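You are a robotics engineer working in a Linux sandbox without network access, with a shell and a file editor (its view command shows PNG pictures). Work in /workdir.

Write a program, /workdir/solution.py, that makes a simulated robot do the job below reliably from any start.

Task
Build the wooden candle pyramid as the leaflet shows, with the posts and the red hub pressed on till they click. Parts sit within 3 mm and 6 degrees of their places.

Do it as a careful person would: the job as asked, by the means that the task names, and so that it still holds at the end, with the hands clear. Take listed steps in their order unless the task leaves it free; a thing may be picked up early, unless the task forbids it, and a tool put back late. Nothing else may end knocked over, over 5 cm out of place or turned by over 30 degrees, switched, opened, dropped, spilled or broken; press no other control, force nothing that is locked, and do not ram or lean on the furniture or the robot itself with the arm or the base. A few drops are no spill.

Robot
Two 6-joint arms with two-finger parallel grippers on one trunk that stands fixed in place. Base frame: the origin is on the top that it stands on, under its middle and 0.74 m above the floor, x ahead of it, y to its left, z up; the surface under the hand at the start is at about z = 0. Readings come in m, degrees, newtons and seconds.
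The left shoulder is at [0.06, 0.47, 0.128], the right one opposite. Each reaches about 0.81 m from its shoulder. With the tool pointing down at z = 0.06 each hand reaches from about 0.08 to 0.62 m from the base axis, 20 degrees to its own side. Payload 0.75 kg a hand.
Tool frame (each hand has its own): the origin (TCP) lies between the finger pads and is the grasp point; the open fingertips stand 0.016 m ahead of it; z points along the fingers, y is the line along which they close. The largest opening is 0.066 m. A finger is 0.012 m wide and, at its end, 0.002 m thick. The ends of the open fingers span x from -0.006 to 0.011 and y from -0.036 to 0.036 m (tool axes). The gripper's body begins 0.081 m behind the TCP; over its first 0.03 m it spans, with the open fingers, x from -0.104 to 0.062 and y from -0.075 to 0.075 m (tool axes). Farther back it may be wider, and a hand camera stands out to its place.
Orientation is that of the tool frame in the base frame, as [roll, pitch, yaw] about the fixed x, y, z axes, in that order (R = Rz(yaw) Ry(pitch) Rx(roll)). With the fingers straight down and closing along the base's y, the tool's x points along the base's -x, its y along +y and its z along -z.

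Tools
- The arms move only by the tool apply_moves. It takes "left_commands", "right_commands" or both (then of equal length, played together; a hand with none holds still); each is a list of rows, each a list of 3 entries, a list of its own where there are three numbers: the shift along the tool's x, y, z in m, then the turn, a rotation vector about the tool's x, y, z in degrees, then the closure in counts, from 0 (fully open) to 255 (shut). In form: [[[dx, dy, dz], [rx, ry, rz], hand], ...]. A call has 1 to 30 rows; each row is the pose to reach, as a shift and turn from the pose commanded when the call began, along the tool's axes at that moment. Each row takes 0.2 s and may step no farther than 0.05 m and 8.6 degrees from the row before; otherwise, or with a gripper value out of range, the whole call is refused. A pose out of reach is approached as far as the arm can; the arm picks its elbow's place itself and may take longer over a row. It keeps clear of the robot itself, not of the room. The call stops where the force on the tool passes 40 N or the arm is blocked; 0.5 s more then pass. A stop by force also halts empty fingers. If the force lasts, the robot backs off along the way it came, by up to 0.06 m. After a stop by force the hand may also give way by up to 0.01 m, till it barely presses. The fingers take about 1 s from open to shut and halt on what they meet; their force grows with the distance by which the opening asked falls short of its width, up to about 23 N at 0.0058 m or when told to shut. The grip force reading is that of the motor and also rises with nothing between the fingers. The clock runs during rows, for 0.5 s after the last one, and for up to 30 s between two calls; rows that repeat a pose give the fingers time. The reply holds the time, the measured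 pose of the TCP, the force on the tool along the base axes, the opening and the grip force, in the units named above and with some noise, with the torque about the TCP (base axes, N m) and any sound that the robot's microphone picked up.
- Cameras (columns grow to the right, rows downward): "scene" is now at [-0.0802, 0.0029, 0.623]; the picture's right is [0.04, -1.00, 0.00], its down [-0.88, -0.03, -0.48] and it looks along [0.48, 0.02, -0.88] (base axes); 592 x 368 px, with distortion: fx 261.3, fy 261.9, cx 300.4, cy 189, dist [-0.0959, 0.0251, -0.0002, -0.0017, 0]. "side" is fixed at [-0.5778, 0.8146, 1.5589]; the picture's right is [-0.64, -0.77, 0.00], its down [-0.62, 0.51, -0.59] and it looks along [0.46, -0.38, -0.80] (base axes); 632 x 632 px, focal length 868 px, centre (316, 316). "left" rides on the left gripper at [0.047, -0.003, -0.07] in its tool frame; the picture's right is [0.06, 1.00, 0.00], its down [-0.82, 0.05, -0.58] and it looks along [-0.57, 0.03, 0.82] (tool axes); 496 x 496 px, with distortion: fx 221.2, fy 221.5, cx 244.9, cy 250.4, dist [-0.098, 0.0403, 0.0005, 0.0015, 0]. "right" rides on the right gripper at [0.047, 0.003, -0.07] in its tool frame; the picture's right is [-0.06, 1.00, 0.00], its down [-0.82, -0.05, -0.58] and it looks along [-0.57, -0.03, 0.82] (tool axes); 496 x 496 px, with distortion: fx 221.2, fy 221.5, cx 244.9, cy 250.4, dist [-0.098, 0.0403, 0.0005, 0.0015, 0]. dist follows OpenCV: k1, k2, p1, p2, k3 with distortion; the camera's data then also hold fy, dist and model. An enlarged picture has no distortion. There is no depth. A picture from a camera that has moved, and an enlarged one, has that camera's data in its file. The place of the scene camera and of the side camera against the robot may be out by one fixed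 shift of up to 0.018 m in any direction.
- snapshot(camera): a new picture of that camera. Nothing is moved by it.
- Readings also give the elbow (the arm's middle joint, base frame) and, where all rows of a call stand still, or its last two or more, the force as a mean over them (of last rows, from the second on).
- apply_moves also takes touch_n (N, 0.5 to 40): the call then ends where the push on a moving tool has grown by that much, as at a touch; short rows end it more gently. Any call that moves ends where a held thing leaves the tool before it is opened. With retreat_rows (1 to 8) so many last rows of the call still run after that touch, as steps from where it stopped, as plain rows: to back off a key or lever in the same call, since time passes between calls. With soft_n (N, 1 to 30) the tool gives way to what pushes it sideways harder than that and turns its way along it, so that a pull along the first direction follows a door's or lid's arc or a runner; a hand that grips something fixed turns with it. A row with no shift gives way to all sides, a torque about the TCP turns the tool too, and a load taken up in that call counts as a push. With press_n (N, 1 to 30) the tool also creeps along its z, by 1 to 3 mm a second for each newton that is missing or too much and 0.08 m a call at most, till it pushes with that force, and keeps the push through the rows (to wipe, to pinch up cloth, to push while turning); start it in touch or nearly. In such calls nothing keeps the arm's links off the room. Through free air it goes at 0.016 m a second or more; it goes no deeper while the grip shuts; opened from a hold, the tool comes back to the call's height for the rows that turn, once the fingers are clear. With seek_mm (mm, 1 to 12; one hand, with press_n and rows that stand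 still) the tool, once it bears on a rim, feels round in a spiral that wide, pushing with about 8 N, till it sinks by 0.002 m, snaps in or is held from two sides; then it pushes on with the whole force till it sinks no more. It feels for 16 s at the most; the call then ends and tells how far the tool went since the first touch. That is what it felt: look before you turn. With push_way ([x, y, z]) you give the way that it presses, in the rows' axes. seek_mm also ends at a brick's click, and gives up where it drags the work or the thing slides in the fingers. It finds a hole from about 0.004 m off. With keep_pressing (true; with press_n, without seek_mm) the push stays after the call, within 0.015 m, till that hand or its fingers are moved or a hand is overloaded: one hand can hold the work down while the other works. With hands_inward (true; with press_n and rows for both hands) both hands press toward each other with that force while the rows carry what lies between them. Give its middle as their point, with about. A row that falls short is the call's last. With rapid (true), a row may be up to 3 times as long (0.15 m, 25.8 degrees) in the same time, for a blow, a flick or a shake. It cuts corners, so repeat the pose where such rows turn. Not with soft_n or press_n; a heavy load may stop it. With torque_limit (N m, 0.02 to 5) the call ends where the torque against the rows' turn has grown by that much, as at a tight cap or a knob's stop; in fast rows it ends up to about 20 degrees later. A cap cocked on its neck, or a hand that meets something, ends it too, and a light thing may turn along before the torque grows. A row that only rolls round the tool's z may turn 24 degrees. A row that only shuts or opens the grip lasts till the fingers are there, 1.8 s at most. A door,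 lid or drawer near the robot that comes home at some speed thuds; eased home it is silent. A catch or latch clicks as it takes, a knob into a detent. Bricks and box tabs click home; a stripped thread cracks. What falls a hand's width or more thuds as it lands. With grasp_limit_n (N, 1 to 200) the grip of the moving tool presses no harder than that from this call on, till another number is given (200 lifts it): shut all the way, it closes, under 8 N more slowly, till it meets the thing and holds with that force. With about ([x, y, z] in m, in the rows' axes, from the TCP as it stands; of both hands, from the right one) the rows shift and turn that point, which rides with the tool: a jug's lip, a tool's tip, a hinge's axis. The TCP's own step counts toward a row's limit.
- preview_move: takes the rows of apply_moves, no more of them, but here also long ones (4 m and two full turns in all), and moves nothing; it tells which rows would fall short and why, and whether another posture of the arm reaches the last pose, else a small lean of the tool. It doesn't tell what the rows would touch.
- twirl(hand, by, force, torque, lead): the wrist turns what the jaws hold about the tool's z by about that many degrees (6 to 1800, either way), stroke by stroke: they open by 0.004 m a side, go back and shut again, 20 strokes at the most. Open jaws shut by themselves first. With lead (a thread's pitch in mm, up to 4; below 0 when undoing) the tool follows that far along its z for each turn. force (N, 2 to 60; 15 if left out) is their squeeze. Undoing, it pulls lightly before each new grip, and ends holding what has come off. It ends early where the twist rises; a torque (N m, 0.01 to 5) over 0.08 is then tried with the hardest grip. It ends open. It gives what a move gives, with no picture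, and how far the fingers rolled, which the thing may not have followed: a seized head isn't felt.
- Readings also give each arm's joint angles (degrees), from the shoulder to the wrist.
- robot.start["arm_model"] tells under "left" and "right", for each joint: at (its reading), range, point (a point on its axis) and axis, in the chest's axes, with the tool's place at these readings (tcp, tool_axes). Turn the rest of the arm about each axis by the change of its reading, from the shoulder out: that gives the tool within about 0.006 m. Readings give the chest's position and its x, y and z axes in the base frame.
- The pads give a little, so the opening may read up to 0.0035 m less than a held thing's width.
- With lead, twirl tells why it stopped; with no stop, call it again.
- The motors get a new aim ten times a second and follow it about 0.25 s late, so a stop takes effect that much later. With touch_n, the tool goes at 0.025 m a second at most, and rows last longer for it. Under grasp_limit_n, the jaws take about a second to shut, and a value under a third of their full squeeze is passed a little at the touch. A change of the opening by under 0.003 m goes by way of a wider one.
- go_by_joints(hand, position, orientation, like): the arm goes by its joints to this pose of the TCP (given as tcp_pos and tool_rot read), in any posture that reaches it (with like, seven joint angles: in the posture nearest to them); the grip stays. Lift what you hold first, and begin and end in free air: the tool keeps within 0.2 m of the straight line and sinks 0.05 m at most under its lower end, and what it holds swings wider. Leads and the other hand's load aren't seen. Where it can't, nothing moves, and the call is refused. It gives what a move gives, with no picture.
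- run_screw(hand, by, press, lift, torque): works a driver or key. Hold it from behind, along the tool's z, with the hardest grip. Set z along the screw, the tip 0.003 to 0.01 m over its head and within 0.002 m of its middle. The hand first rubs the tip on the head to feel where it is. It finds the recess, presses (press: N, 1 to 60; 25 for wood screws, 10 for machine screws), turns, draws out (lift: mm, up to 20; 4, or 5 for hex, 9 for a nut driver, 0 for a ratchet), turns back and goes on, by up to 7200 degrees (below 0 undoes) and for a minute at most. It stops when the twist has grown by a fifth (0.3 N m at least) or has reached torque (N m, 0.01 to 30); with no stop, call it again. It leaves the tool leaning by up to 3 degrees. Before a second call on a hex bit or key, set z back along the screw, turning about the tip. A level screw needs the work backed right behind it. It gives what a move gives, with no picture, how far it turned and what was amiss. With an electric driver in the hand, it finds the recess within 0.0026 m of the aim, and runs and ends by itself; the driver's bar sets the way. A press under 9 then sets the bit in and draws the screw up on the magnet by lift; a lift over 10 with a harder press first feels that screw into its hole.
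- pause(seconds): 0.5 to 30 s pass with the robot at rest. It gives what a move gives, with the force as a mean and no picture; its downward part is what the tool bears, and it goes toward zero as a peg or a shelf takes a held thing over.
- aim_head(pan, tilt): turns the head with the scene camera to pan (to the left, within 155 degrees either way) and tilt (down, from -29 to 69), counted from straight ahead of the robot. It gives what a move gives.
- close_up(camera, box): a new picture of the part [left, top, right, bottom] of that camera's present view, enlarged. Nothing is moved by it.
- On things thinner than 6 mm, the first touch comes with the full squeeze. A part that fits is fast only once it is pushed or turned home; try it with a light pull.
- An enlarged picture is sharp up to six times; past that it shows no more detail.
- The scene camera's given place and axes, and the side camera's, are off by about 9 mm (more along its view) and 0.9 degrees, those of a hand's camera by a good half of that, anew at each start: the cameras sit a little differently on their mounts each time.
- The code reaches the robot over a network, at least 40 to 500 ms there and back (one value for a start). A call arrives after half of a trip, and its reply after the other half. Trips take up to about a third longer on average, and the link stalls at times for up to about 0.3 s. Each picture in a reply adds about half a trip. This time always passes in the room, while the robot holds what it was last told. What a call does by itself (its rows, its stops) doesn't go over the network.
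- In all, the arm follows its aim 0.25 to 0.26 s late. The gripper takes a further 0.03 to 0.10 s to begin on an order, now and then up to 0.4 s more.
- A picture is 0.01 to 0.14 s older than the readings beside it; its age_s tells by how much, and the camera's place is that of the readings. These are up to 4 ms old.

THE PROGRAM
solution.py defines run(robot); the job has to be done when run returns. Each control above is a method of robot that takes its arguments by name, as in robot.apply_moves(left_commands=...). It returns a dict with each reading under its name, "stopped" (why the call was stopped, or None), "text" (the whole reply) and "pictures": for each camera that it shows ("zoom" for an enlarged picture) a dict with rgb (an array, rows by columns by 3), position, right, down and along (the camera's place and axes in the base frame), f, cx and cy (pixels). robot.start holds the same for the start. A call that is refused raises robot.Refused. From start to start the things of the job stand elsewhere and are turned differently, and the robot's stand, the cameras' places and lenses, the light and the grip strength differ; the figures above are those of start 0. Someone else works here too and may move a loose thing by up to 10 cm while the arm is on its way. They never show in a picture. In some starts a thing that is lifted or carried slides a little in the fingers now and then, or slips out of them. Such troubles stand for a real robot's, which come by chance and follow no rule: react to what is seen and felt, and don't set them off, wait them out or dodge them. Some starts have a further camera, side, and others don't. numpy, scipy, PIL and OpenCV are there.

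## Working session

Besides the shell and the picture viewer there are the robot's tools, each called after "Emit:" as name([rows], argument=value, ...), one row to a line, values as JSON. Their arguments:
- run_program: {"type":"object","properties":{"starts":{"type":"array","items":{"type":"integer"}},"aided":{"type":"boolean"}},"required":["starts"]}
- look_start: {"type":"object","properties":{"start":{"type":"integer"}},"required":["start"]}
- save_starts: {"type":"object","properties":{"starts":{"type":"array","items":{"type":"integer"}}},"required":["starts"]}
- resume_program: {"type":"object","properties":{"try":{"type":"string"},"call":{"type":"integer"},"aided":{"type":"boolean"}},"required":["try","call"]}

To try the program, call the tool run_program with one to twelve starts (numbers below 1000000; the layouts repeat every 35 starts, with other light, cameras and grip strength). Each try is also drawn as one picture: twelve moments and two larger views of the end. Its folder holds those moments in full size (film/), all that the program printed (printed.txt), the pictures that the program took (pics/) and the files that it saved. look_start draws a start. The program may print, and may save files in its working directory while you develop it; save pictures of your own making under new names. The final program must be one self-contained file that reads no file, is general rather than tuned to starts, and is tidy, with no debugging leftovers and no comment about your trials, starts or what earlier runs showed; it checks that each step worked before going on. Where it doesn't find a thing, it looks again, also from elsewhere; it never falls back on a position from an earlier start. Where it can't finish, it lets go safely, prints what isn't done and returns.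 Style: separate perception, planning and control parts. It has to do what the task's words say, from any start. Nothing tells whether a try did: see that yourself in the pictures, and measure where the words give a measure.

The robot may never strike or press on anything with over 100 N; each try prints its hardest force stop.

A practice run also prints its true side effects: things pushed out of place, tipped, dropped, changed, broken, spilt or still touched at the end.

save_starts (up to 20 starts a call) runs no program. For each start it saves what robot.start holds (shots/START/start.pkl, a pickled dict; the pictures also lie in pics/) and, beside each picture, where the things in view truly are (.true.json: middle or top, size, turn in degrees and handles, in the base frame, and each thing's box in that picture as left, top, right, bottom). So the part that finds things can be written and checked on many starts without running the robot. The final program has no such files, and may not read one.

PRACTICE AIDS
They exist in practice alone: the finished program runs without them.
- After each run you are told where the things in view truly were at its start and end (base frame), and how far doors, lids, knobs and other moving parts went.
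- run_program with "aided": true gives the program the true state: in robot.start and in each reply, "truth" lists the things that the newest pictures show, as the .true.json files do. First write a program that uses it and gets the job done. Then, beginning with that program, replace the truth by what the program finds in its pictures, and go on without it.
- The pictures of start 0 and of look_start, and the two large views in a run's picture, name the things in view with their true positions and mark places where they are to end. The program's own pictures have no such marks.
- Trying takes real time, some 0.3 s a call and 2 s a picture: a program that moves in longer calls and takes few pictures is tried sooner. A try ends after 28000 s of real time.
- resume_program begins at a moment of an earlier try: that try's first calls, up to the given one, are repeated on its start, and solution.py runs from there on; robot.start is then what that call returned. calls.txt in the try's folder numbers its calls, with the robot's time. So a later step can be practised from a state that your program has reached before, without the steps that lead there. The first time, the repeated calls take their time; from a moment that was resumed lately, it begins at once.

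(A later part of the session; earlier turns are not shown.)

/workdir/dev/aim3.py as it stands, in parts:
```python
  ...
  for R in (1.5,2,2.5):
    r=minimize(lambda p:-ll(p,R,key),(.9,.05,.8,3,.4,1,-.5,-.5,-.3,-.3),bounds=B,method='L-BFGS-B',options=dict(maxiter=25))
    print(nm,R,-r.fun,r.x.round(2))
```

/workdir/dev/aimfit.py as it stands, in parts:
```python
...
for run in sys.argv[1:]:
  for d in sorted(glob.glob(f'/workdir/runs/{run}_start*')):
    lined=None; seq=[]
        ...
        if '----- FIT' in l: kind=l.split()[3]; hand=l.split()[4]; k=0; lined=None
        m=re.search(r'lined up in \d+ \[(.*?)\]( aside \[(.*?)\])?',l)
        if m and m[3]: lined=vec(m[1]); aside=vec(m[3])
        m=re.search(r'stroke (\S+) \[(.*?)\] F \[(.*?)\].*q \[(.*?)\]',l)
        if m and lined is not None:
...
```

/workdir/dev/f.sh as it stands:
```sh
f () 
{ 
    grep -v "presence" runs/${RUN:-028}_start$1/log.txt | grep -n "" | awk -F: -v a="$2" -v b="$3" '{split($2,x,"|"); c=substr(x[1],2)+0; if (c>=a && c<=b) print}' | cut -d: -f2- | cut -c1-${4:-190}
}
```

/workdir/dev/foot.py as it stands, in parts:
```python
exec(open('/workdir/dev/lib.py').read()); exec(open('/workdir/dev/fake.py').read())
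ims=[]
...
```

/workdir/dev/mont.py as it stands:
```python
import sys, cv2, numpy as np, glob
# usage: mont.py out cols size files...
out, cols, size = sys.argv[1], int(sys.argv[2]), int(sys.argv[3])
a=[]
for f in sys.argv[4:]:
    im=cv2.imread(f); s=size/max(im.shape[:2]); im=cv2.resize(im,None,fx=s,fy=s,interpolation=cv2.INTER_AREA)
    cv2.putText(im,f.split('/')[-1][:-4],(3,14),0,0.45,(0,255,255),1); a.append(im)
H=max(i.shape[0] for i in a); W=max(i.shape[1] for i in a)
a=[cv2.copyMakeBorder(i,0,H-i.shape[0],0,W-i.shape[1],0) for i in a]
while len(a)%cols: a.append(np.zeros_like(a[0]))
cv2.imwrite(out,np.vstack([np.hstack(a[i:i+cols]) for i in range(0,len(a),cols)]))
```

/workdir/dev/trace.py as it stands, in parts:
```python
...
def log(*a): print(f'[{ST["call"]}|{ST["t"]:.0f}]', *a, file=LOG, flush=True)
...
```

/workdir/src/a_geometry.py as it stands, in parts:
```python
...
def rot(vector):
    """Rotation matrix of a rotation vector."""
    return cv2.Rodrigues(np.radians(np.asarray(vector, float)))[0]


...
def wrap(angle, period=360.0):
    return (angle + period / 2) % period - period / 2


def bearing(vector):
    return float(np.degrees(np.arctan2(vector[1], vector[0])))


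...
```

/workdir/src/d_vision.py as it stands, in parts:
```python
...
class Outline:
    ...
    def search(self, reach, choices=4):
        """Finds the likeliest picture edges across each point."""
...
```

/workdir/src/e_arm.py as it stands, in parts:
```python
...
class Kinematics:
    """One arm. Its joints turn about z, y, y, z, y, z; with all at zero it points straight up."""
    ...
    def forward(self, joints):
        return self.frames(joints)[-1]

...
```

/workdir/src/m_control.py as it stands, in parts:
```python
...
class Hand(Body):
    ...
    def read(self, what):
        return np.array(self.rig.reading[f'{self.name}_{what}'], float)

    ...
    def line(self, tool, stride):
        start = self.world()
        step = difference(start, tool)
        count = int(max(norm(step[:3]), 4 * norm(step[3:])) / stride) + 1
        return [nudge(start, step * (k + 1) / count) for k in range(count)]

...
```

View /workdir/runs/031_start36/film.png

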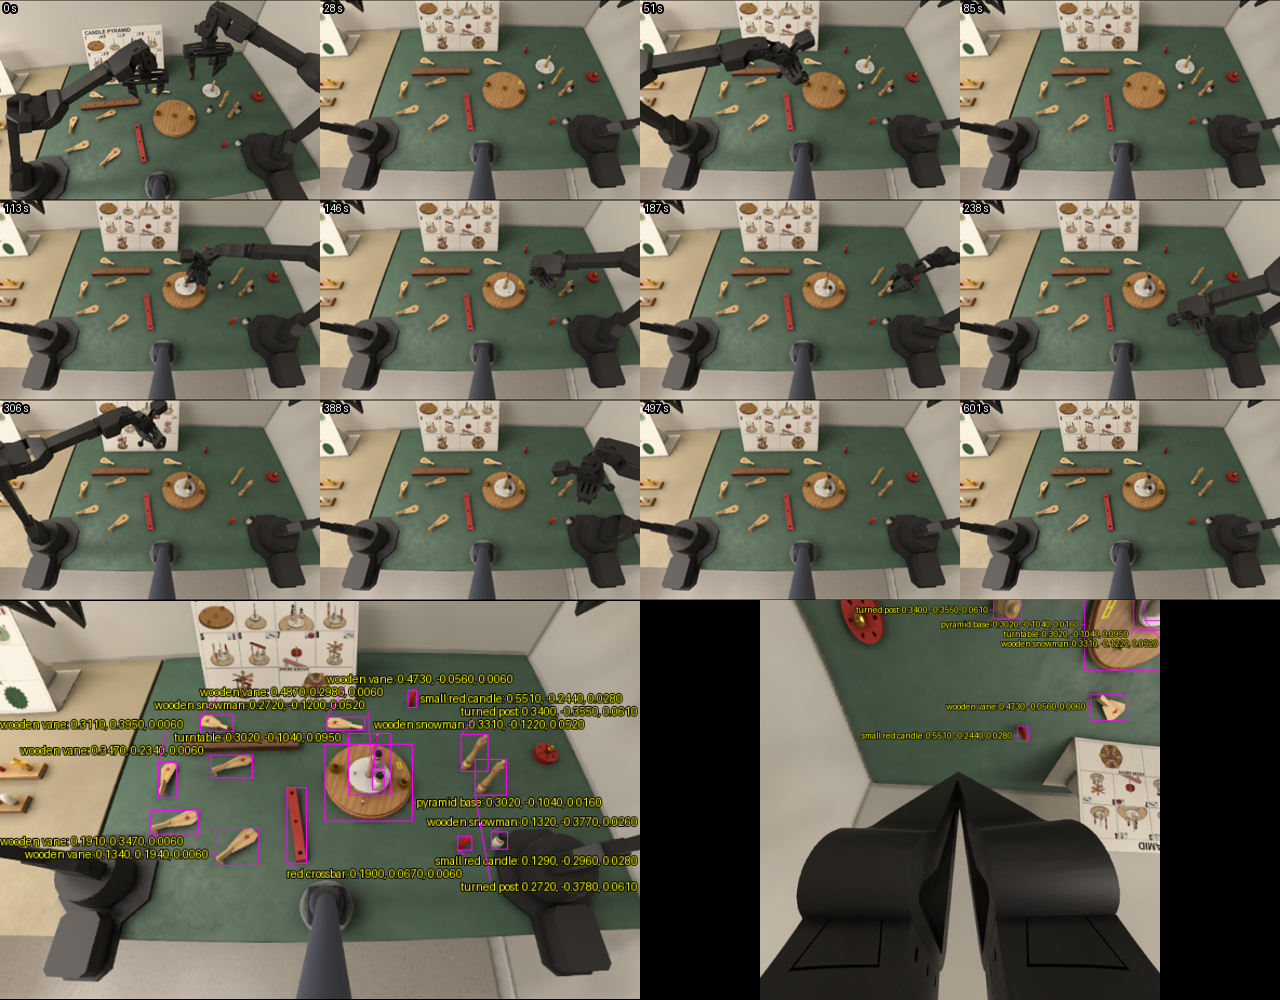

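```bash
cd /workdir; sed -n 140,185p runs/031_start36/log.txt | grep -v "approach off\|glide" | cut -c1-210; grep -n "FOUND\|travel" runs/031_start36/log.txt | sed -n '/:\[14[0-9]/,$p' | head -30 | cut -c1-150; F=runs/031_start36/fits; python dev/mont.py /tmp/a.png 4 450 $F/$(printf %03d $(sed -n 156p runs/031_start36/log.txt | grep -o "fit [0-9]*" | cut -d' ' -f2 || echo 70)).jpg $F/164.jpg $F/169.jpg $F/179.jpg $F/190.jpg 2>&1 | tail -1
```

```text
[119|214]   fit 54 right snowman ok sup 0.65/0.67 n 202 sur 0.6 [-0.05  0.42 -0.74 -2.08 -0.38 -0.08]
[119|214]   fit 55 right turntable ok sup 0.75 n 258 sur 1.3 [ 0.05 -0.22 -0.23  0.13 -0.   -0.06]
[123|221]   fit 56 right turntable ok sup 0.81 n 258 sur 0.5 [ 0.04  0.21  0.2  -0.01 -0.05 -0.02]
[123|221]   turned turntable by -0.0 lead 424
[123|221]   fit 57 right snowman ok sup 0.75 n 174 sur 0.4 [-0.65 -0.23 -0.06 -0.47 -0.   -0.57]
[123|221]   LEFT snowman seated [-0.34 -0.06 -0.05 -0.46 -0.01  0.  ]
[123|221]   TRUTH [ 331. -122.   52.] 102.0 0 believed [ 327.6 -122.5   27. ] yaw 28 tilt 0.3
[124|221]   presence bas 0.98, rac 0.63, tur 0.90, cro 0.96, hub 0.84, van 0.89, van 0.94, van 0.95, van 0.91, van 0.92, van 0.87, pos 0.91, pos 0.91, sno 0.90, sno 0.56, sno 0.82, can 0.88, can 1.00 
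[124|221] ===== PICK snowman right cost 16.5 grip 25 spare True at [ 125.5 -362.7    0. ] yaw -0 tilt 0.0 spot
[125|228] travel right to [ 126. -320.   60.] [ 77.   6. 130.  -9.  88.  -9.] room 15.9 8.0
[127|234]   fit 58 right snowman ok sup 0.78 n 191 sur 0.9 [-0.31 -0.27  0.12  0.01  0.24  0.01]
[129|236]   fit 59 right snowman ok sup 0.85 n 199 sur 0.8 [-0.21  0.    0.05  0.03  0.17  0.02]
[130|238]   grasp miss [-1.09  0.52 -0.8   0.23 -0.14  0.08] F [1.  1.3 2.7] gap 27.1 q [ 77.   8. 138. -12.  77. -10.]
[132|240]   TEXT ['stopped in row 3 (right hand): the held thing left the tool; the commanded pose is now the measured one'] stopped in row 3 (right hand): the held thing left the tool; the commanded pose is no
[132|240] !!!!! SETBACK stopped in row 3 (right hand): the held thing left the tool; the commanded pose is now the measured one
[133|241]   FORGET snowman [ 126.6 -359.6    6.6] yaw 0 tilt 0.7
[136|245]   presence bas 0.98, rac 0.62, tur 0.91, cro 0.96, hub 0.87, van 0.92, van 0.94, van 0.95, van 0.91, van 0.91, van 0.87, pos 0.92, pos 1.00, sno 0.62, sno 0.82, can 1.00, can 0.80 
[136|245] travel right to [ 399. -422.  373.] [  8.  -8.  72.   0. 100.   0.] room 8.5 25.0
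[139|252]   fit 60 scene base ok sup 0.92 n 226 sur 0.4 [ 0.02 -0.04  0.11 -0.01 -0.06  0.03]
[140|252]   fit 61 scene turntable ok sup 0.86 n 253 sur 0.4 [ 0.14  0.    0.   -0.04  0.06 -0.4 ]
[140|252]   turned turntable by -0.4 lead 659
[140|252]   in seat? sno 0.03
[142|252]   fit 62 scene snowman FAIL sup 0.32 n 207 sur 0.7 [ 0.85 -3.21  0.01 -0.    0.   -0.  ]
[142|252]   FORGET snowman [ 127.4 -376.6   -0. ] yaw 0 tilt 0.0
[143|252]   fit 63 scene snowman ok sup 0.50 n 218 sur 2.1 [ 0.57 -2.55  4.26 -1.3   9.34 -0.09]
[143|252]   FOUND snowman [ 121.5 -373.1   12.5] yaw -49 tilt 105.0
[143|252] !!!!! SETBACK no snowman can be brought to its place
[144|252]   presence bas 0.97, rac 0.63, tur 0.91, cro 0.96, hub 0.83, van 0.93, van 0.94, van 0.95, van 0.90, van 0.92, van 0.88, pos 0.90, pos 0.91, sno 0.76, sno 0.61, sno 0.78, can 0.87, can 0.78 
[145|252]   fit 64 scene base ok sup 0.92 n 226 sur 0.3 [-0.02 -0.02  0.08 -0.01 -0.04  0.01]
[146|252]   fit 65 scene snowman ok sup 0.51/0.52 n 219 sur 0.4 [-0.08 -0.07  0.83  0.11  2.42 -0.02]
[146|252] !!!!! SETBACK no snowman can be brought to its place
[147|252]   presence bas 0.97, rac 0.64, tur 0.91, cro 0.96, hub 0.84, van 0.92, van 0.94, van 0.95, van 0.90, van 0.92, van 0.87, pos 0.90, pos 0.91, sno 0.71, sno 0.63, sno 0.79, can 0.87, can 0.80 
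[148|252]   fit 66 scene base ok sup 0.92 n 226 sur 0.3 [-0.02 -0.02  0.06 -0.01 -0.03  0.  ]
[149|252]   fit 67 scene snowman ok sup 0.52/0.52 n 217 sur 0.2 [-0.04 -0.05  0.56 -0.01  1.61 -0.02]
[149|252]   FORGET snowman [ 121.8 -373.5   12.3] yaw -49 tilt 106.3
[149|252] travel left to [ 106. -164.  195.] [-86.  35.  51.   0.  59.  -0.] room 25.0 25.0
[151|271]   fit 68 left turntable ok sup 0.81 n 50 sur 1.0 [-0.38  1.31 -1.02  0.17  0.13  0.13]
[151|271]   turned turntable by -0.0 lead -0
[151|271]   in seat? sno 0.00
[153|271]   fit 69 left snowman FAIL sup 0.06 n 194 sur 0.9 [-0.31  2.21  2.2  -6.6   1.25 -0.48]
[153|271]   FORGET snowman [ 138.8 -478.7   12.8] yaw 80 tilt 95.5
[154|271]   fit 70 left snowman FAIL sup 0.08 n 231 sur 1.7 [-1.   -6.13  6.56 -5.64 -1.39 -0.37]
[154|271]   FORGET snowman [  99.7 -378.8   12.8] yaw 160 tilt 95.5
[155|271]   fit 71 left snowman FAIL sup 0.02 n 219 sur 0.2 [ 0.5   0.71  0.01 -0.    0.    0.  ]
[155|271]   FORGET snowman [ 140.5 -468.1   -0. ] yaw 0 tilt 0.0
[156|271]   fit 72 left snowman FAIL sup 0.06 n 202 sur 0.4 [ 0.1  -2.41 -1.56  0.4   0.38  0.03]
165:[143|252]   FOUND snowman [ 121.5 -373.1   12.5] yaw -49 tilt 105.0
175:[149|252] travel left to [ 106. -164.  195.] [-86.  35.  51.   0.  59.  -0.] room 25.0 25.0
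189:[157|271] travel left to [308.  -7. 195.] [-63.  13.  86.   0.  46.  -0.] room 25.0 25.0
203:[165|288] travel left to [420.  12. 195.] [-52.  22.  72.  -0.  50.  -0.] room 25.0 25.0
217:[173|306] travel left to [387. 331. 195.] [-23. -21. 124.  -0.  41.   0.] room 25.0 25.0
221:[176|336] travel left to [166.  33. 195.] [-76.  -3. 107.  -0.  41.  -0.] room 25.0 25.0
235:[184|345] travel left to [127. 377. 195.] [-54. -60. 139.   0.  86.  -0.] room 25.0 25.0
249:[192|369] travel left to [399. 422. 373.] [ -8.  -8.  72.   0. 100.   0.] room 25.0 25.0
250:[193|383] travel right to [ 138. -348.  195.] [ 57. -27. 125.  -0. 102.  -0.] room 25.0 25.0
264:[201|388] travel right to [ 289. -190.  195.] [ 51. -19. 123.   0.  41.  -0.] room 25.0 25.0
278:[209|401] travel right to [ 378. -444.  195.] [  5. -28. 130.  -0.  43.   0.] room 25.0 25.0
282:[212|419] travel right to [ 407. -149.  195.] [ 43.   1. 102.  -0.  42.   0.] room 25.0 25.0
286:[215|426] travel right to [385. 105. 195.] [61. 44. 36. -0. 66. -0.] room 25.0 25.0
290:[218|438] travel right to [ 172. -440.  195.] [ 15. -40. 131.   0.  99.   0.] room 25.0 25.0
304:[227|452] travel right to [ 157. -178.  195.] [ 72. -19. 117.  -0.  67.   0.] room 25.0 25.0
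308:[230|466] travel right to [173. 179. 195.] [80. 43. 37.  0. 65. -0.] room 25.0 25.0
322:[238|476] travel right to [ 399. -422.  373.] [  8.  -8.  72.   0. 100.   0.] room 25.0 25.0
449:[326|581] travel left to [309.  -7. 195.] [-62.  13.  86.   0.  46.  -0.] room 25.0 25.0
454:[330|586]   FOUND snowman [ 124.5 -379.7   -0. ] yaw -0 tilt 0.0
455:[330|586] travel left to [399. 422. 373.] [ -8.  -8.  72.   0. 100.   0.] room 25.0 25.0
AttributeError: 'NoneType' object has no attribute 'shape'
```

```bash
cd /workdir; F=runs/031_start36/fits; ls $F | wc -l; sed -n 250,263p runs/031_start36/log.txt | cut -c1-150; python dev/mont.py /tmp/a.png 4 480 $F/058.jpg $F/059.jpg $F/062.jpg $F/063.jpg $(for n in $(sed -n 250,263p runs/031_start36/log.txt | grep -o "fit [0-9]*" | cut -d' ' -f2 | head -4); do printf "$F/%03d.jpg " $n; done)
```

```text
190
[193|383] travel right to [ 138. -348.  195.] [ 57. -27. 125.  -0. 102.  -0.] room 25.0 25.0
[195|388]   fit 99 right turntable ok sup 0.95 n 186 sur 1.0 [-0.43  0.31 -0.45  0.37  0.03  0.  ]
[195|388]   turned turntable by 0.0 lead 201
[195|388]   in seat? sno 0.00
[197|388]   fit 100 right snowman FAIL sup 0.40 n 229 sur 0.2 [ 0.6   0.55  0.03 -0.    0.   -0.  ]
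[197|388]   FORGET snowman [ 126.9 -379.     0. ] yaw 0 tilt 0.0
[198|388]   fit 101 right snowman FAIL sup 0.06 n 218 sur 0.5 [-0.08 -1.21  1.09 -2.29 -0.21 -0.17]
[198|388]   FORGET snowman [ 147.9 -488.3   12.8] yaw -100 tilt 95.5
[199|388]   fit 102 right snowman FAIL sup 0.08 n 168 sur 1.6 [-0.26  7.29  0.02 -0.01 -0.    0.  ]
[199|388]   FORGET snowman [ 145.2 -497.     0. ] yaw 0 tilt 0.0
[200|388]   fit 103 right snowman FAIL sup 0.05 n 201 sur 2.4 [-8.76 -5.89  0.01  0.01  0.   -0.01]
[200|388]   FORGET snowman [  -2.9 -404.8   -0. ] yaw 0 tilt 0.0
[201|388]   fit 104 right snowman FAIL sup 0.05 n 219 sur 2.1 [-1.2   1.74  8.47 -6.18 -1.64 -0.49]
[201|388]   FORGET snowman [  13.9 -399.6   12.8] yaw -170 tilt 95.5
```

View /tmp/a.png

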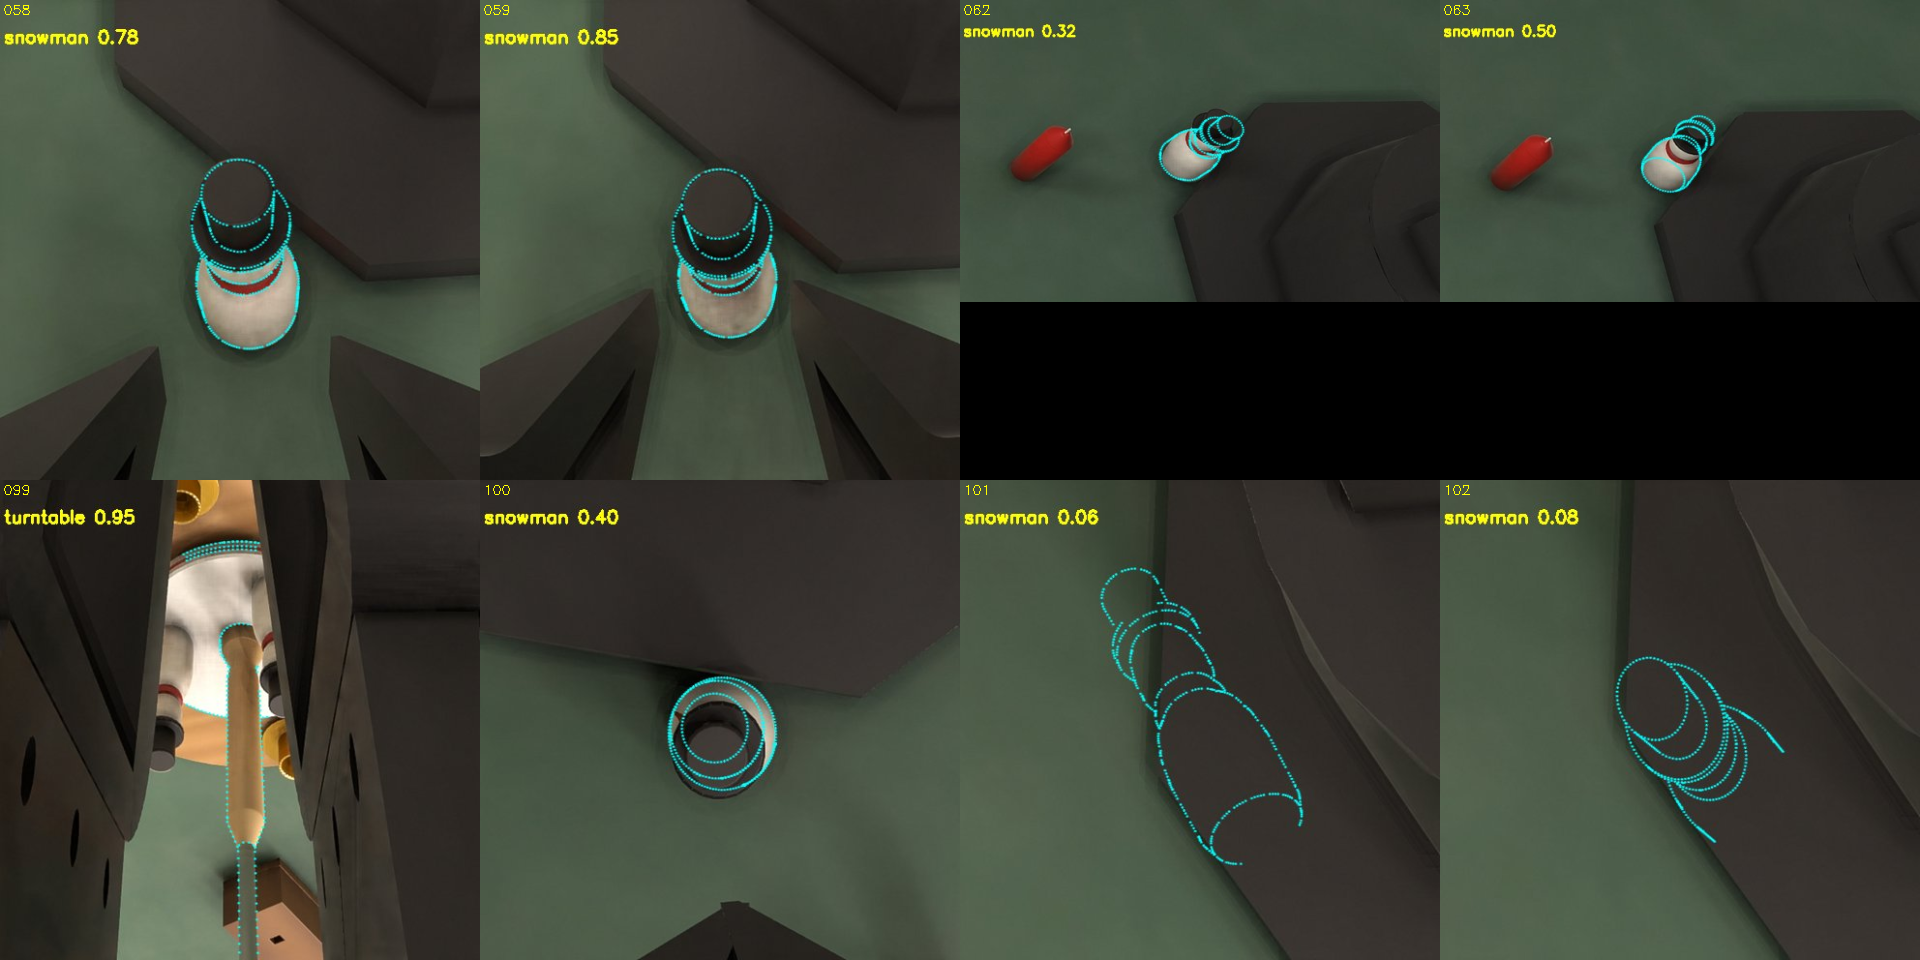

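```bash
cd /workdir; cat > dev/ent.py <<'E'
"""python dev/ent.py RUN [starts]: entry attempts in brief"""
import sys,glob,re,numpy as np
RIM=dict(turntable=12,snowman=7.8,post=11.5,candle=11,crossbar=50,hub=12,vane=12,cross2=16); vec=lambda s:np.array(s.split(),float)
for d in sorted(glob.glob(f'/workdir/runs/{sys.argv[1]}_start*')):
    if sys.argv[2:] and d.split('start')[1] not in sys.argv[2:]: continue
    print('\n##',d.split('/')[-1],end=''); lined=None
    for l in open(d+'/log.txt'):
        if '----- FIT' in l: kind=l.split()[3]; print('\n ',l.split('|')[0][1:],kind,l.split()[4][0],end=' '); lined=None
        if 'SETBACK' in l: print('!',l.split('SETBACK')[1].strip()[:40],end='')
        m=re.search(r'lined up in \d+ \[(.*?)\] aside \[(.*?)\]',l)
        if m: lined=vec(m[1]); aside=vec(m[2])
        m=re.search(r'stroke (\S+) \[(.*?)\] F',l)
        if m and lined is not None:
            a=vec(m[2]); ok=a[2]<RIM[kind]-3.3; p=lined[:2]+aside; print(f'({p[0]:.1f},{p[1]:.1f})'+('OK' if ok else f'z{a[2]-RIM[kind]:.1f}'),end=' '); lined=None
            if ok and kind=='crossbar': kind='cross2'
E
python dev/ent.py 031 | grep -v "^  [0-9]* [a-z]* [lr] ([-0-9.,]*)OK \(([-0-9.,]*)OK \)\?$"
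```

```text
## 031_start35
  59 turntable r (-0.8,-0.5)z-1.4 (0.1,-0.4)z-0.9 (-0.1,0.2)z-1.8 (-1.5,1.8)z-0.8 (-1.1,-1.4)OK 
  165 snowman r (-2.7,-1.1)z-2.0 (-1.8,-1.9)z-2.1 (-1.2,-0.3)OK 
  336 candle l (-1.7,-0.7)z-0.7 (-0.7,0.0)z-1.1 (-1.4,1.3)z-1.1 (-1.0,-0.5)z-0.6 (-2.5,0.1)z-0.8 (-0.1,0.5)OK 
  715 vane r (0.3,-0.1)z-0.1 (-0.6,-0.3)OK 
## 031_start36
  110 snowman r (-1.0,0.2)OK ! stopped in row 3 (right hand): the held ! no snowman can be brought to its place! no snowman can be brought to its place! no snowman can be brought to its place! no snowman can be brought to its place
## 031_start38
  60 turntable r (0.1,0.6)z-1.0 (-1.5,-1.0)z-0.8 (-0.9,-0.1)OK 
  106 snowman r (-1.6,0.4)z-1.5 (0.0,-1.2)OK 
  165 snowman r (-1.2,-0.3)z-1.7 (0.2,-0.6)z-2.1 (0.0,-1.7)z-3.0 (-1.0,-0.4)z-2.1 (-1.3,0.9)z-1.9 (-0.1,0.3)z-2.0 (-1.5,-2.2)z-2.0 (-3.5,0.6)z-1.9 ! the snowman would not go in
  469 vane l (-0.5,-0.4)z0.0 (-0.3,0.1)z0.0 (0.6,-0.4)z-0.4 (-0.4,0.7)OK 
  540 vane r (1.2,-0.1)z0.1 (0.5,-0.4)OK 
## 031_start40
  341 vane l (0.6,0.1)z1.1 (-0.0,-0.8)OK 
## 031_start43
  142 snowman r (-0.8,0.5)z-1.8 (0.1,-0.6)OK 
  384 vane l (0.2,0.6)z0.6 (-0.9,-0.1)OK 
  430 vane l (-0.7,-0.1)z0.2 (-0.1,-0.2)OK 
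## 031_start44
  189 post r (-0.1,0.3)OK ! the right arm has no free way
  233 post l (0.0,-0.8)z1.5 (-1.1,0.5)OK 
  270 candle r (-0.7,0.3)z-0.8 (-0.4,-0.7)z-0.8 (0.4,0.9)z-2.3 (-0.7,-0.3)z-2.2 ! the candle has turned in the fingers
  307 candle r (0.7,0.5)z-0.5 (-1.5,0.0)z-0.6 (1.1,-1.9)z-0.7 (-1.0,1.7)OK 
  361 candle r (-1.1,2.0)z-1.7 (-0.9,1.1)z-1.4 (0.4,-0.4)OK 
  490 vane l (-0.6,0.6)z0.4 (-0.3,-0.3)OK 
  544 vane r (-0.2,-0.4)z0.2 (0.3,0.6)z0.8 (-0.3,0.2)z0.9 (0.7,-0.4)z0.7 (-1.2,-0.9)z1.1 (-1.0,0.8)z0.7 (0.9,-1.4)z0.8 (0.8,1.6)z0.7 ! the vane would not go in
## 031_start46
  227 candle r (0.2,-0.3)z-0.6 (-1.4,0.3)z-0.7 (0.5,-0.3)z-0.8 (0.1,0.2)z-0.4 ! the candle has turned in the fingers
  277 candle r (-0.2,-0.7)z-2.6 (-0.3,0.9)z-0.5 (-2.1,-1.1)z-0.5 (1.1,0.8)z-1.7 (-0.1,-2.4)OK 
  342 candle r (0.6,-2.2)z-0.6 (-0.5,-2.5)z-0.6 (-0.6,0.1)z-0.7 (0.6,-2.5)z-0.7 (-1.6,-2.1)z-0.7 (0.2,-0.2)z-0.7 (-1.8,1.2)z-0.8 (2.3,-1.5)z-0.7 ! the candle would not go in
  420 candle r (-0.4,-0.9)z-0.7 (0.6,2.3)OK 
  457 crossbar r (1.0,1.8)OK (0.2,2.2)z-0.4 (0.2,1.3)OK 
  497 hub r (0.7,1.6)z-0.5 (0.3,0.4)OK 
  578 vane r (0.1,0.7)z-2.0 (0.6,-0.1)OK 
  677 vane l (0.6,0.5)z0.3 (-0.3,-0.2)OK 
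  733 vane l (0.1,0.2)z0.6 (0.3,-0.0)OK ! the vane is not in the hand as it should
## 031_start47
  59 turntable r (-1.0,0.2)z-0.1 (0.1,-0.8)z-0.3 (-0.0,0.8)z-0.3 (-1.5,-0.8)z-0.2 ! the turntable has turned in the fingers
  164 snowman l (-0.3,0.1)z-3.0 (-2.1,-0.4)OK 
## 031_start48
  202 candle l (-1.1,-0.7)z-1.0 (-0.7,0.7)OK 
  240 candle r (-0.5,0.5)z-1.9 (-0.8,-0.7)z-1.7 (-0.6,-0.2)OK 
  313 hub r (-0.6,0.0)z-1.4 (-0.7,-0.4)OK 
## 031_start49
  246 candle l (-1.6,1.7)z-0.6 (0.3,-0.6)OK 
  326 crossbar l (-0.7,-0.9)OK (-0.4,0.2)OK ! the hub is not where it was
  418 vane l (-0.7,-0.2)OK ! stopped in row 1 (left hand): the force ! the vane is not where it was
  493 vane l (-0.5,-1.2)z0.5 (0.2,0.6)OK 
## 031_start53
  86 snowman r (-0.9,0.5)z-1.8 (-0.9,0.2)z-2.3 (-0.5,-0.9)z-2.3 (-1.7,0.6)z-2.3 (-0.2,0.9)z-2.3 (-1.7,-1.1)OK 
  295 candle r (-0.2,-1.0)z-2.8 (-1.7,-0.6)OK 
  389 vane l (-0.4,-0.2)z0.2 (0.1,0.7)OK 
  427 vane l (-0.1,0.1)z0.1 (0.6,0.6)z0.2 (-0.3,0.6)z0.1 (-1.5,1.0)z-0.0 (0.0,-1.1)z0.0 (0.4,1.6)OK 
  564 vane l (-0.2,1.6)z-1.4 (0.5,1.2)z0.1 (0.2,-0.6)z0.6 (0.4,1.7)OK 
## 031_start54
  133 snowman r (-1.9,-0.6)z-0.6 (-1.4,0.3)z-2.9 (-0.9,-0.4)OK 
  213 post r (-1.0,-0.7)z-2.3 (-0.0,0.5)z0.5 (-0.3,0.5)OK 
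  279 candle r (-0.6,0.4)z-1.3 (0.1,-1.3)OK 
  466 vane l (-1.2,-0.4)z-2.5 (-0.4,0.5)OK 
  570 vane l (0.2,0.5)z0.5 (-0.6,-0.4)OK 
  626 vane r (0.6,-0.1)z0.7 (-1.6,0.6)OK 
```

```bash
cd /workdir; . dev/f.sh; export RUN=031; f 46 342 362 170 | grep -v "approach off\|glide"
```

```text
[342|628]   fit 136 right candle ok sup 0.98 n 162 sur 0.8 [-0.24 -0.21 -0.01  0.45 -0.47 -0.12]
[342|628]   in hand [ 0.66  0.27  1.05  0.17  0.22 -0.12] F [-0.3  0.1 -5.2] gap 12.7 q [101.  -9. 136. -26.  72. 140.]
[342|628] ----- FIT candle right [415.   29.2  18.1] yaw 135 tilt 0.1
[342|628] travel right to [415.  27.  99.] [ 46.  45.  50.  27.  70. -65.] room 22.0 23.2
[345|640]   fit 137 right candle ok sup 0.93 n 146 sur 0.6 [-0.09 -0.1  -0.12  0.01  0.19 -0.01]
[345|640]   fit 138 right base ok sup 0.86 n 231 sur 1.4 [-1.25  0.33 -0.2   0.05  0.03  0.12]
[347|642]   fit 139 right candle ok sup 0.76 n 146 sur 0.3 [-0.03 -0.04 -0.03  0.03  0.09 -0.  ]
[347|642]   fit 140 right base ok sup 0.92 n 236 sur 0.4 [-0.11  0.05 -0.01  0.02 -0.06  0.04]
[348|642]   head says [-0.05 -0.03  0.05 -0.   -0.02] 0.92/242 0.42/23
[354|654]   lined up in 8 [ 0.69 -0.13 -2.11  0.14 -0.07  0.  ] aside [-0.08 -2.1 ]
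[355|656]   stroke -8.4 [ 1.9  -1.79 10.43  0.74 -0.27  0.  ] F [ 4.4  1.7 10.7] gap 12.7 q [ 46.  46.  54.  28.  65. -65.]
[357|657]   fit 141 right candle ok sup 0.89 n 141 sur 0.2 [-0.09  0.04 -0.11  0.11  0.31 -0.01]
[357|657]   fit 142 right base ok sup 0.90 n 228 sur 0.6 [-0.28  0.3  -0.01  0.03 -0.02  0.05]
[359|660]   fit 143 right candle ok sup 0.82 n 145 sur 0.2 [-0.03 -0.01 -0.02  0.1   0.16  0.  ]
[359|660]   fit 144 right base ok sup 0.89 n 230 sur 0.9 [ 0.09 -0.22  0.   -0.01 -0.04  0.02]
[360|660]   head says [-0.05 -0.03  0.04 -0.   -0.02] 0.92/240 0.55/22
```

```bash
cd /workdir; F=runs/031_start46/fits; grep "fit 1[5-7][0-9] right" runs/031_start46/log.txt | sed -n '20,44p' | cut -c1-100; python dev/mont.py /tmp/a.png 3 660 $F/137.jpg $F/138.jpg $F/139.jpg $F/140.jpg $F/141.jpg $F/142.jpg
```

```text
[419|743]   fit 169 right candle ok sup 0.91 n 140 sur 0.3 [-0.49  0.28  0.01  0.47  0.87 -0.01]
[419|743]   fit 170 right base ok sup 0.91 n 232 sur 0.3 [-0.15 -0.11 -0.    0.   -0.02  0.03]
[422|748]   fit 171 right candle ok sup 0.95 n 140 sur 0.2 [-0.02 -0.06  0.01 -0.03  0.08 -0.  ]
[422|748]   fit 172 right base ok sup 0.90 n 233 sur 0.7 [-0.29  0.41  0.02  0.02 -0.03  0.04]
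[424|750]   fit 173 right candle ok sup 0.90 n 139 sur 0.1 [-0.03  0.   -0.    0.02  0.05 -0.  ]
[424|750]   fit 174 right base ok sup 0.93 n 234 sur 0.5 [-0.05 -0.09 -0.09 -0.01 -0.06  0.01]
[436|768]   fit 175 right candle ok sup 0.91 n 135 sur 0.1 [-0.18  0.09  0.02  0.22  0.37  0.  ]
[436|768]   fit 176 right base ok sup 0.93 n 236 sur 0.3 [-0.13 -0.02  0.01  0.01 -0.04  0.02]
[438|771]   fit 177 right candle ok sup 0.90 n 138 sur 0.1 [ 0.02 -0.02  0.01  0.02  0.05  0.  ]
[438|771]   fit 178 right base ok sup 0.92 n 233 sur 0.3 [ 0.04  0.01  0.06 -0.01 -0.04  0.02]
[443|777]   fit 179 right candle ok sup 0.92 n 69 sur 0.1 [-0.   -0.    0.01 -0.05 -0.02 -0.  ]
```

View /tmp/a.png

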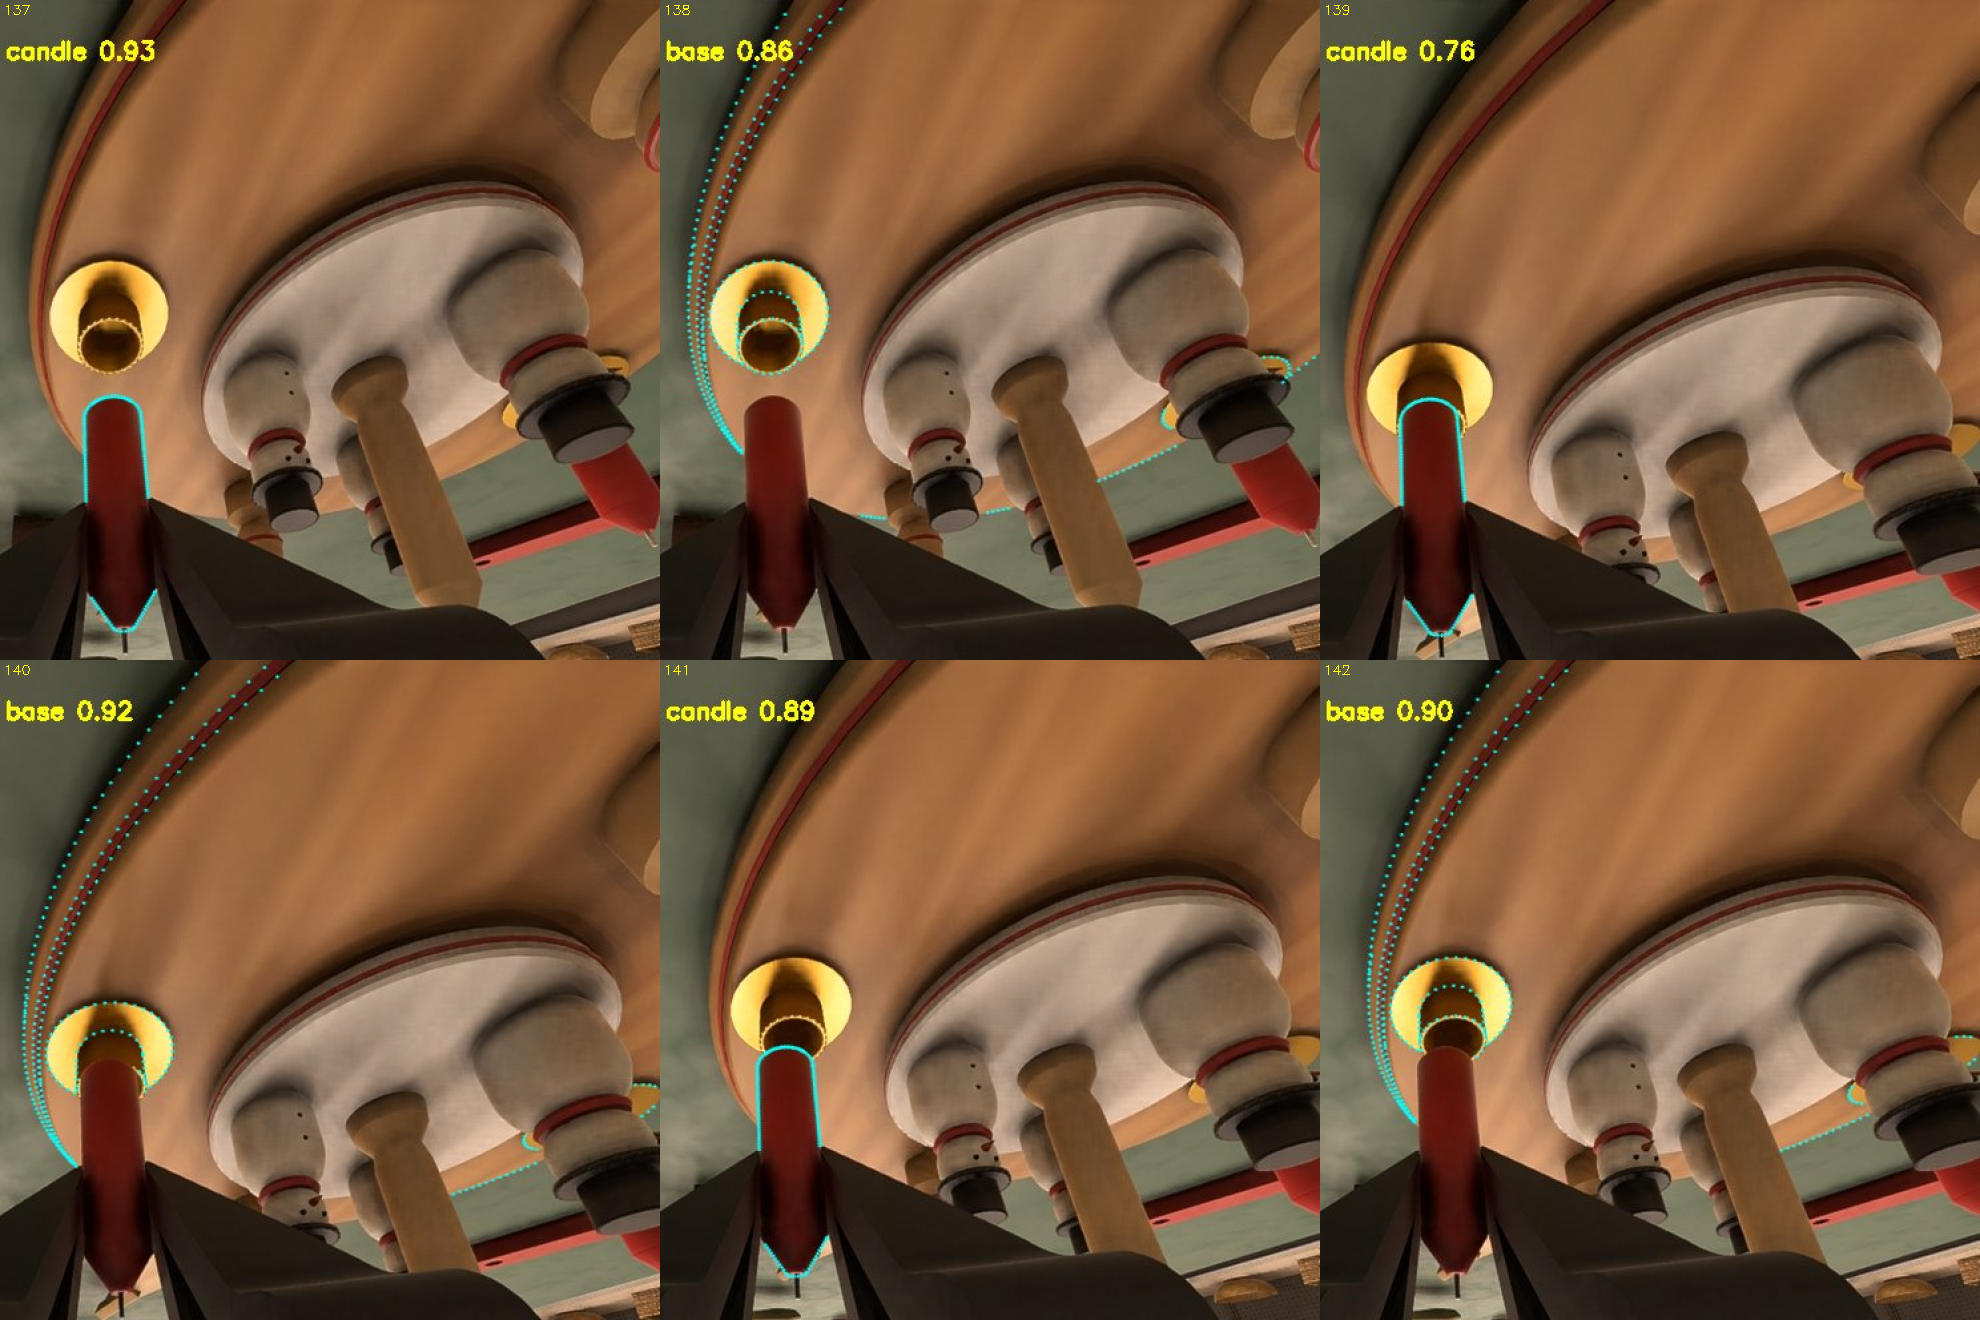

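```bash
cd /workdir; cat > dev/aim4.py <<'E'
import sys
exec(open('/workdir/dev/lib.py').read())
from scipy.optimize import minimize
RIM=dict(turntable=12,snowman=7.8,post=11.5,candle=11,crossbar=50,hub=12,vane=12,cross2=16)
vec=lambda s:np.array(s.split(),float); S=[]; K=Kinematics(1)
for run in sys.argv[2:]:
  for d in sorted(glob.glob(f'/workdir/runs/{run}_start*')):
    lined=None; seq=[]
    for l in open(d+'/log.txt'):
        if '----- FIT' in l: kind=l.split()[3]; hand=l.split()[4]; k=0; lined=None
        m=re.search(r'lined up in \d+ \[(.*?)\]( aside \[(.*?)\])?',l)
        if m and m[3]: lined=vec(m[1]); aside=vec(m[3])
        m=re.search(r'stroke (\S+) \[(.*?)\] F \[(.*?)\].*q \[(.*?)\]',l)
        if m and lined is not None:
            a=vec(m[2]); ok=a[2]<RIM[kind]-3.3; q=vec(m[4]); h=wrap(bearing(K.forward(q)[:3,:3]@(-.57,0,.82))-q[0])
            if np.abs(lined[:2]).max()<3 and np.abs(lined[3:]).max()<4: seq.append((kind,hand,k,lined[:2]+aside,h,ok,a[2]-RIM[kind],q))
            k+=1; lined=None
            if ok and kind=='crossbar': kind='cross2'; k=0
    S.append((d,seq))
def R2(h): return rot(Z*h)[:2,:2]
if sys.argv[1]=='plot':
  im=np.full((1000,2000,3),255,np.uint8); kinds=['snowman','post','candle','vane','other']
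  for n,kind in enumerate(kinds):
    T=[t for _,s in S for t in s if t[0]==kind or kind=='other' and t[0] not in kinds]
    print(kind,'heading pct',np.percentile([abs(t[4]) for t in T],[10,30,50,70,90]).round())
    for row in (0,1):
      c=np.array([200+400*n,250+500*row]); sc=55
      for g in range(-3,4):
        col=(0,0,0) if g==0 else (220,220,220)
        cv2.line(im,(c[0]+sc*g,c[1]-220),(c[0]+sc*g,c[1]+220),col); cv2.line(im,(c[0]-190,c[1]+sc*g),(c[0]+190,c[1]+sc*g),col)
      cv2.putText(im,kind+(' arm',' tool')[row],(c[0]-190,c[1]-225),0,.8,(0,0,0),2)
      for t in T:
        p=t[3]@R2(t[4]) if row else t[3]
        cv2.circle(im,(int(c[0]-sc*p[1]),int(c[1]-sc*p[0])),4,(0,160,0) if t[5] else (0,0,255),-1 if t[2]==0 else 1)
  cv2.imwrite('/tmp/a.png',im); sys.exit()
g=np.arange(-3.6,3.61,.4); G=np.array(list(itertools.product(g,g)))
def ll(p,kinds,tool,key,R):
    top,fl,wa,wb,renew,ca,ct=p; tot=0;n=0; nu=3
    prior=(1+((G/(wa,wb))**2).sum(1)/nu)**(-(nu+2)/2); prior/=prior.sum()
    for seq in SS:
        odds={}
        for kind,hand,k,x,Rm,ok in seq:
            ky=key(kind,hand); o=odds.get(ky,prior)
            if k==0: o=(1-renew)*o+renew*prior
            y=x-(ca,0)-Rm@(ct,0); y=y@Rm if tool else y
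            c=fl+(top-fl)*np.exp(-(((G-y)**2).sum(1)/R**2)**1.5)
            lk=c if ok else 1-c; pr=o@lk; tot+=np.log(pr); n+=1; odds[ky]=o*lk/pr
    return tot
B=[(.6,.999),(.001,.4),(.1,2),(.1,2),(0,1),(-2,2),(-2,2)]
for kinds in (['snowman'],['candle'],['vane'],['post'],['turntable','hub','crossbar','cross2']):
  SS=[[(t[0],t[1],t[2],t[3],R2(t[4]),t[5]) for t in seq if t[0] in kinds] for d,seq in S]
  for tool in (0,1):
    r=minimize(lambda p:-ll(p,kinds,tool,lambda k,h:(k,h),1.6),(.9,.05,.6,.6,.3,-.3,0),bounds=B,method='L-BFGS-B',options=dict(maxiter=30))
    print(kinds[0],sum(map(len,SS)),('arm','tool')[tool],round(-r.fun,1),r.x.round(2),flush=True)
E
export OMP_NUM_THREADS=1; sed -i 's/^import sys$/import sys,re/' dev/aim4.py; python dev/aim4.py plot 029 030 031; time python dev/aim4.py fit 029 030 031
```

```text
snowman heading pct [36. 43. 54. 73. 96.]
post heading pct [ 1.  3.  6. 10. 61.]
candle heading pct [ 3.  8. 37. 56. 66.]
vane heading pct [ 5. 21. 29. 34. 45.]
other heading pct [ 2.  5. 26. 36. 51.]
snowman 195 arm -100.1 [ 1.    0.04  0.52  0.23  0.23 -0.54 -0.69]
snowman 195 tool -101.5 [ 1.    0.01  0.45  0.32  1.   -0.57 -0.58]
candle 180 arm -89.7 [ 1.    0.    0.6   0.6   0.33 -1.1   1.26]
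candle 180 tool -87.7 [ 1.    0.    0.7   0.49  0.17 -0.88  1.07]
vane 307 arm -143.8 [ 1.    0.08  0.28  0.55  0.    0.23 -0.51]
vane 307 tool -142.5 [ 1.    0.07  0.23  0.58  0.    0.18 -0.45]
post 89 arm -41.4 [ 0.94  0.13  0.37  0.1   1.   -0.68  0.18]
post 89 tool -41.5 [ 0.94  0.1   0.34  0.1   1.   -0.68  0.2 ]
turntable 163 arm -57.0 [ 0.99  0.4   0.45  0.12  1.    0.26 -0.16]
turntable 163 tool -57.2 [ 0.99  0.4   0.41  0.13  1.    0.28 -0.16]
real	0m28.303s
user	0m28.137s
sys	0m0.120s
```

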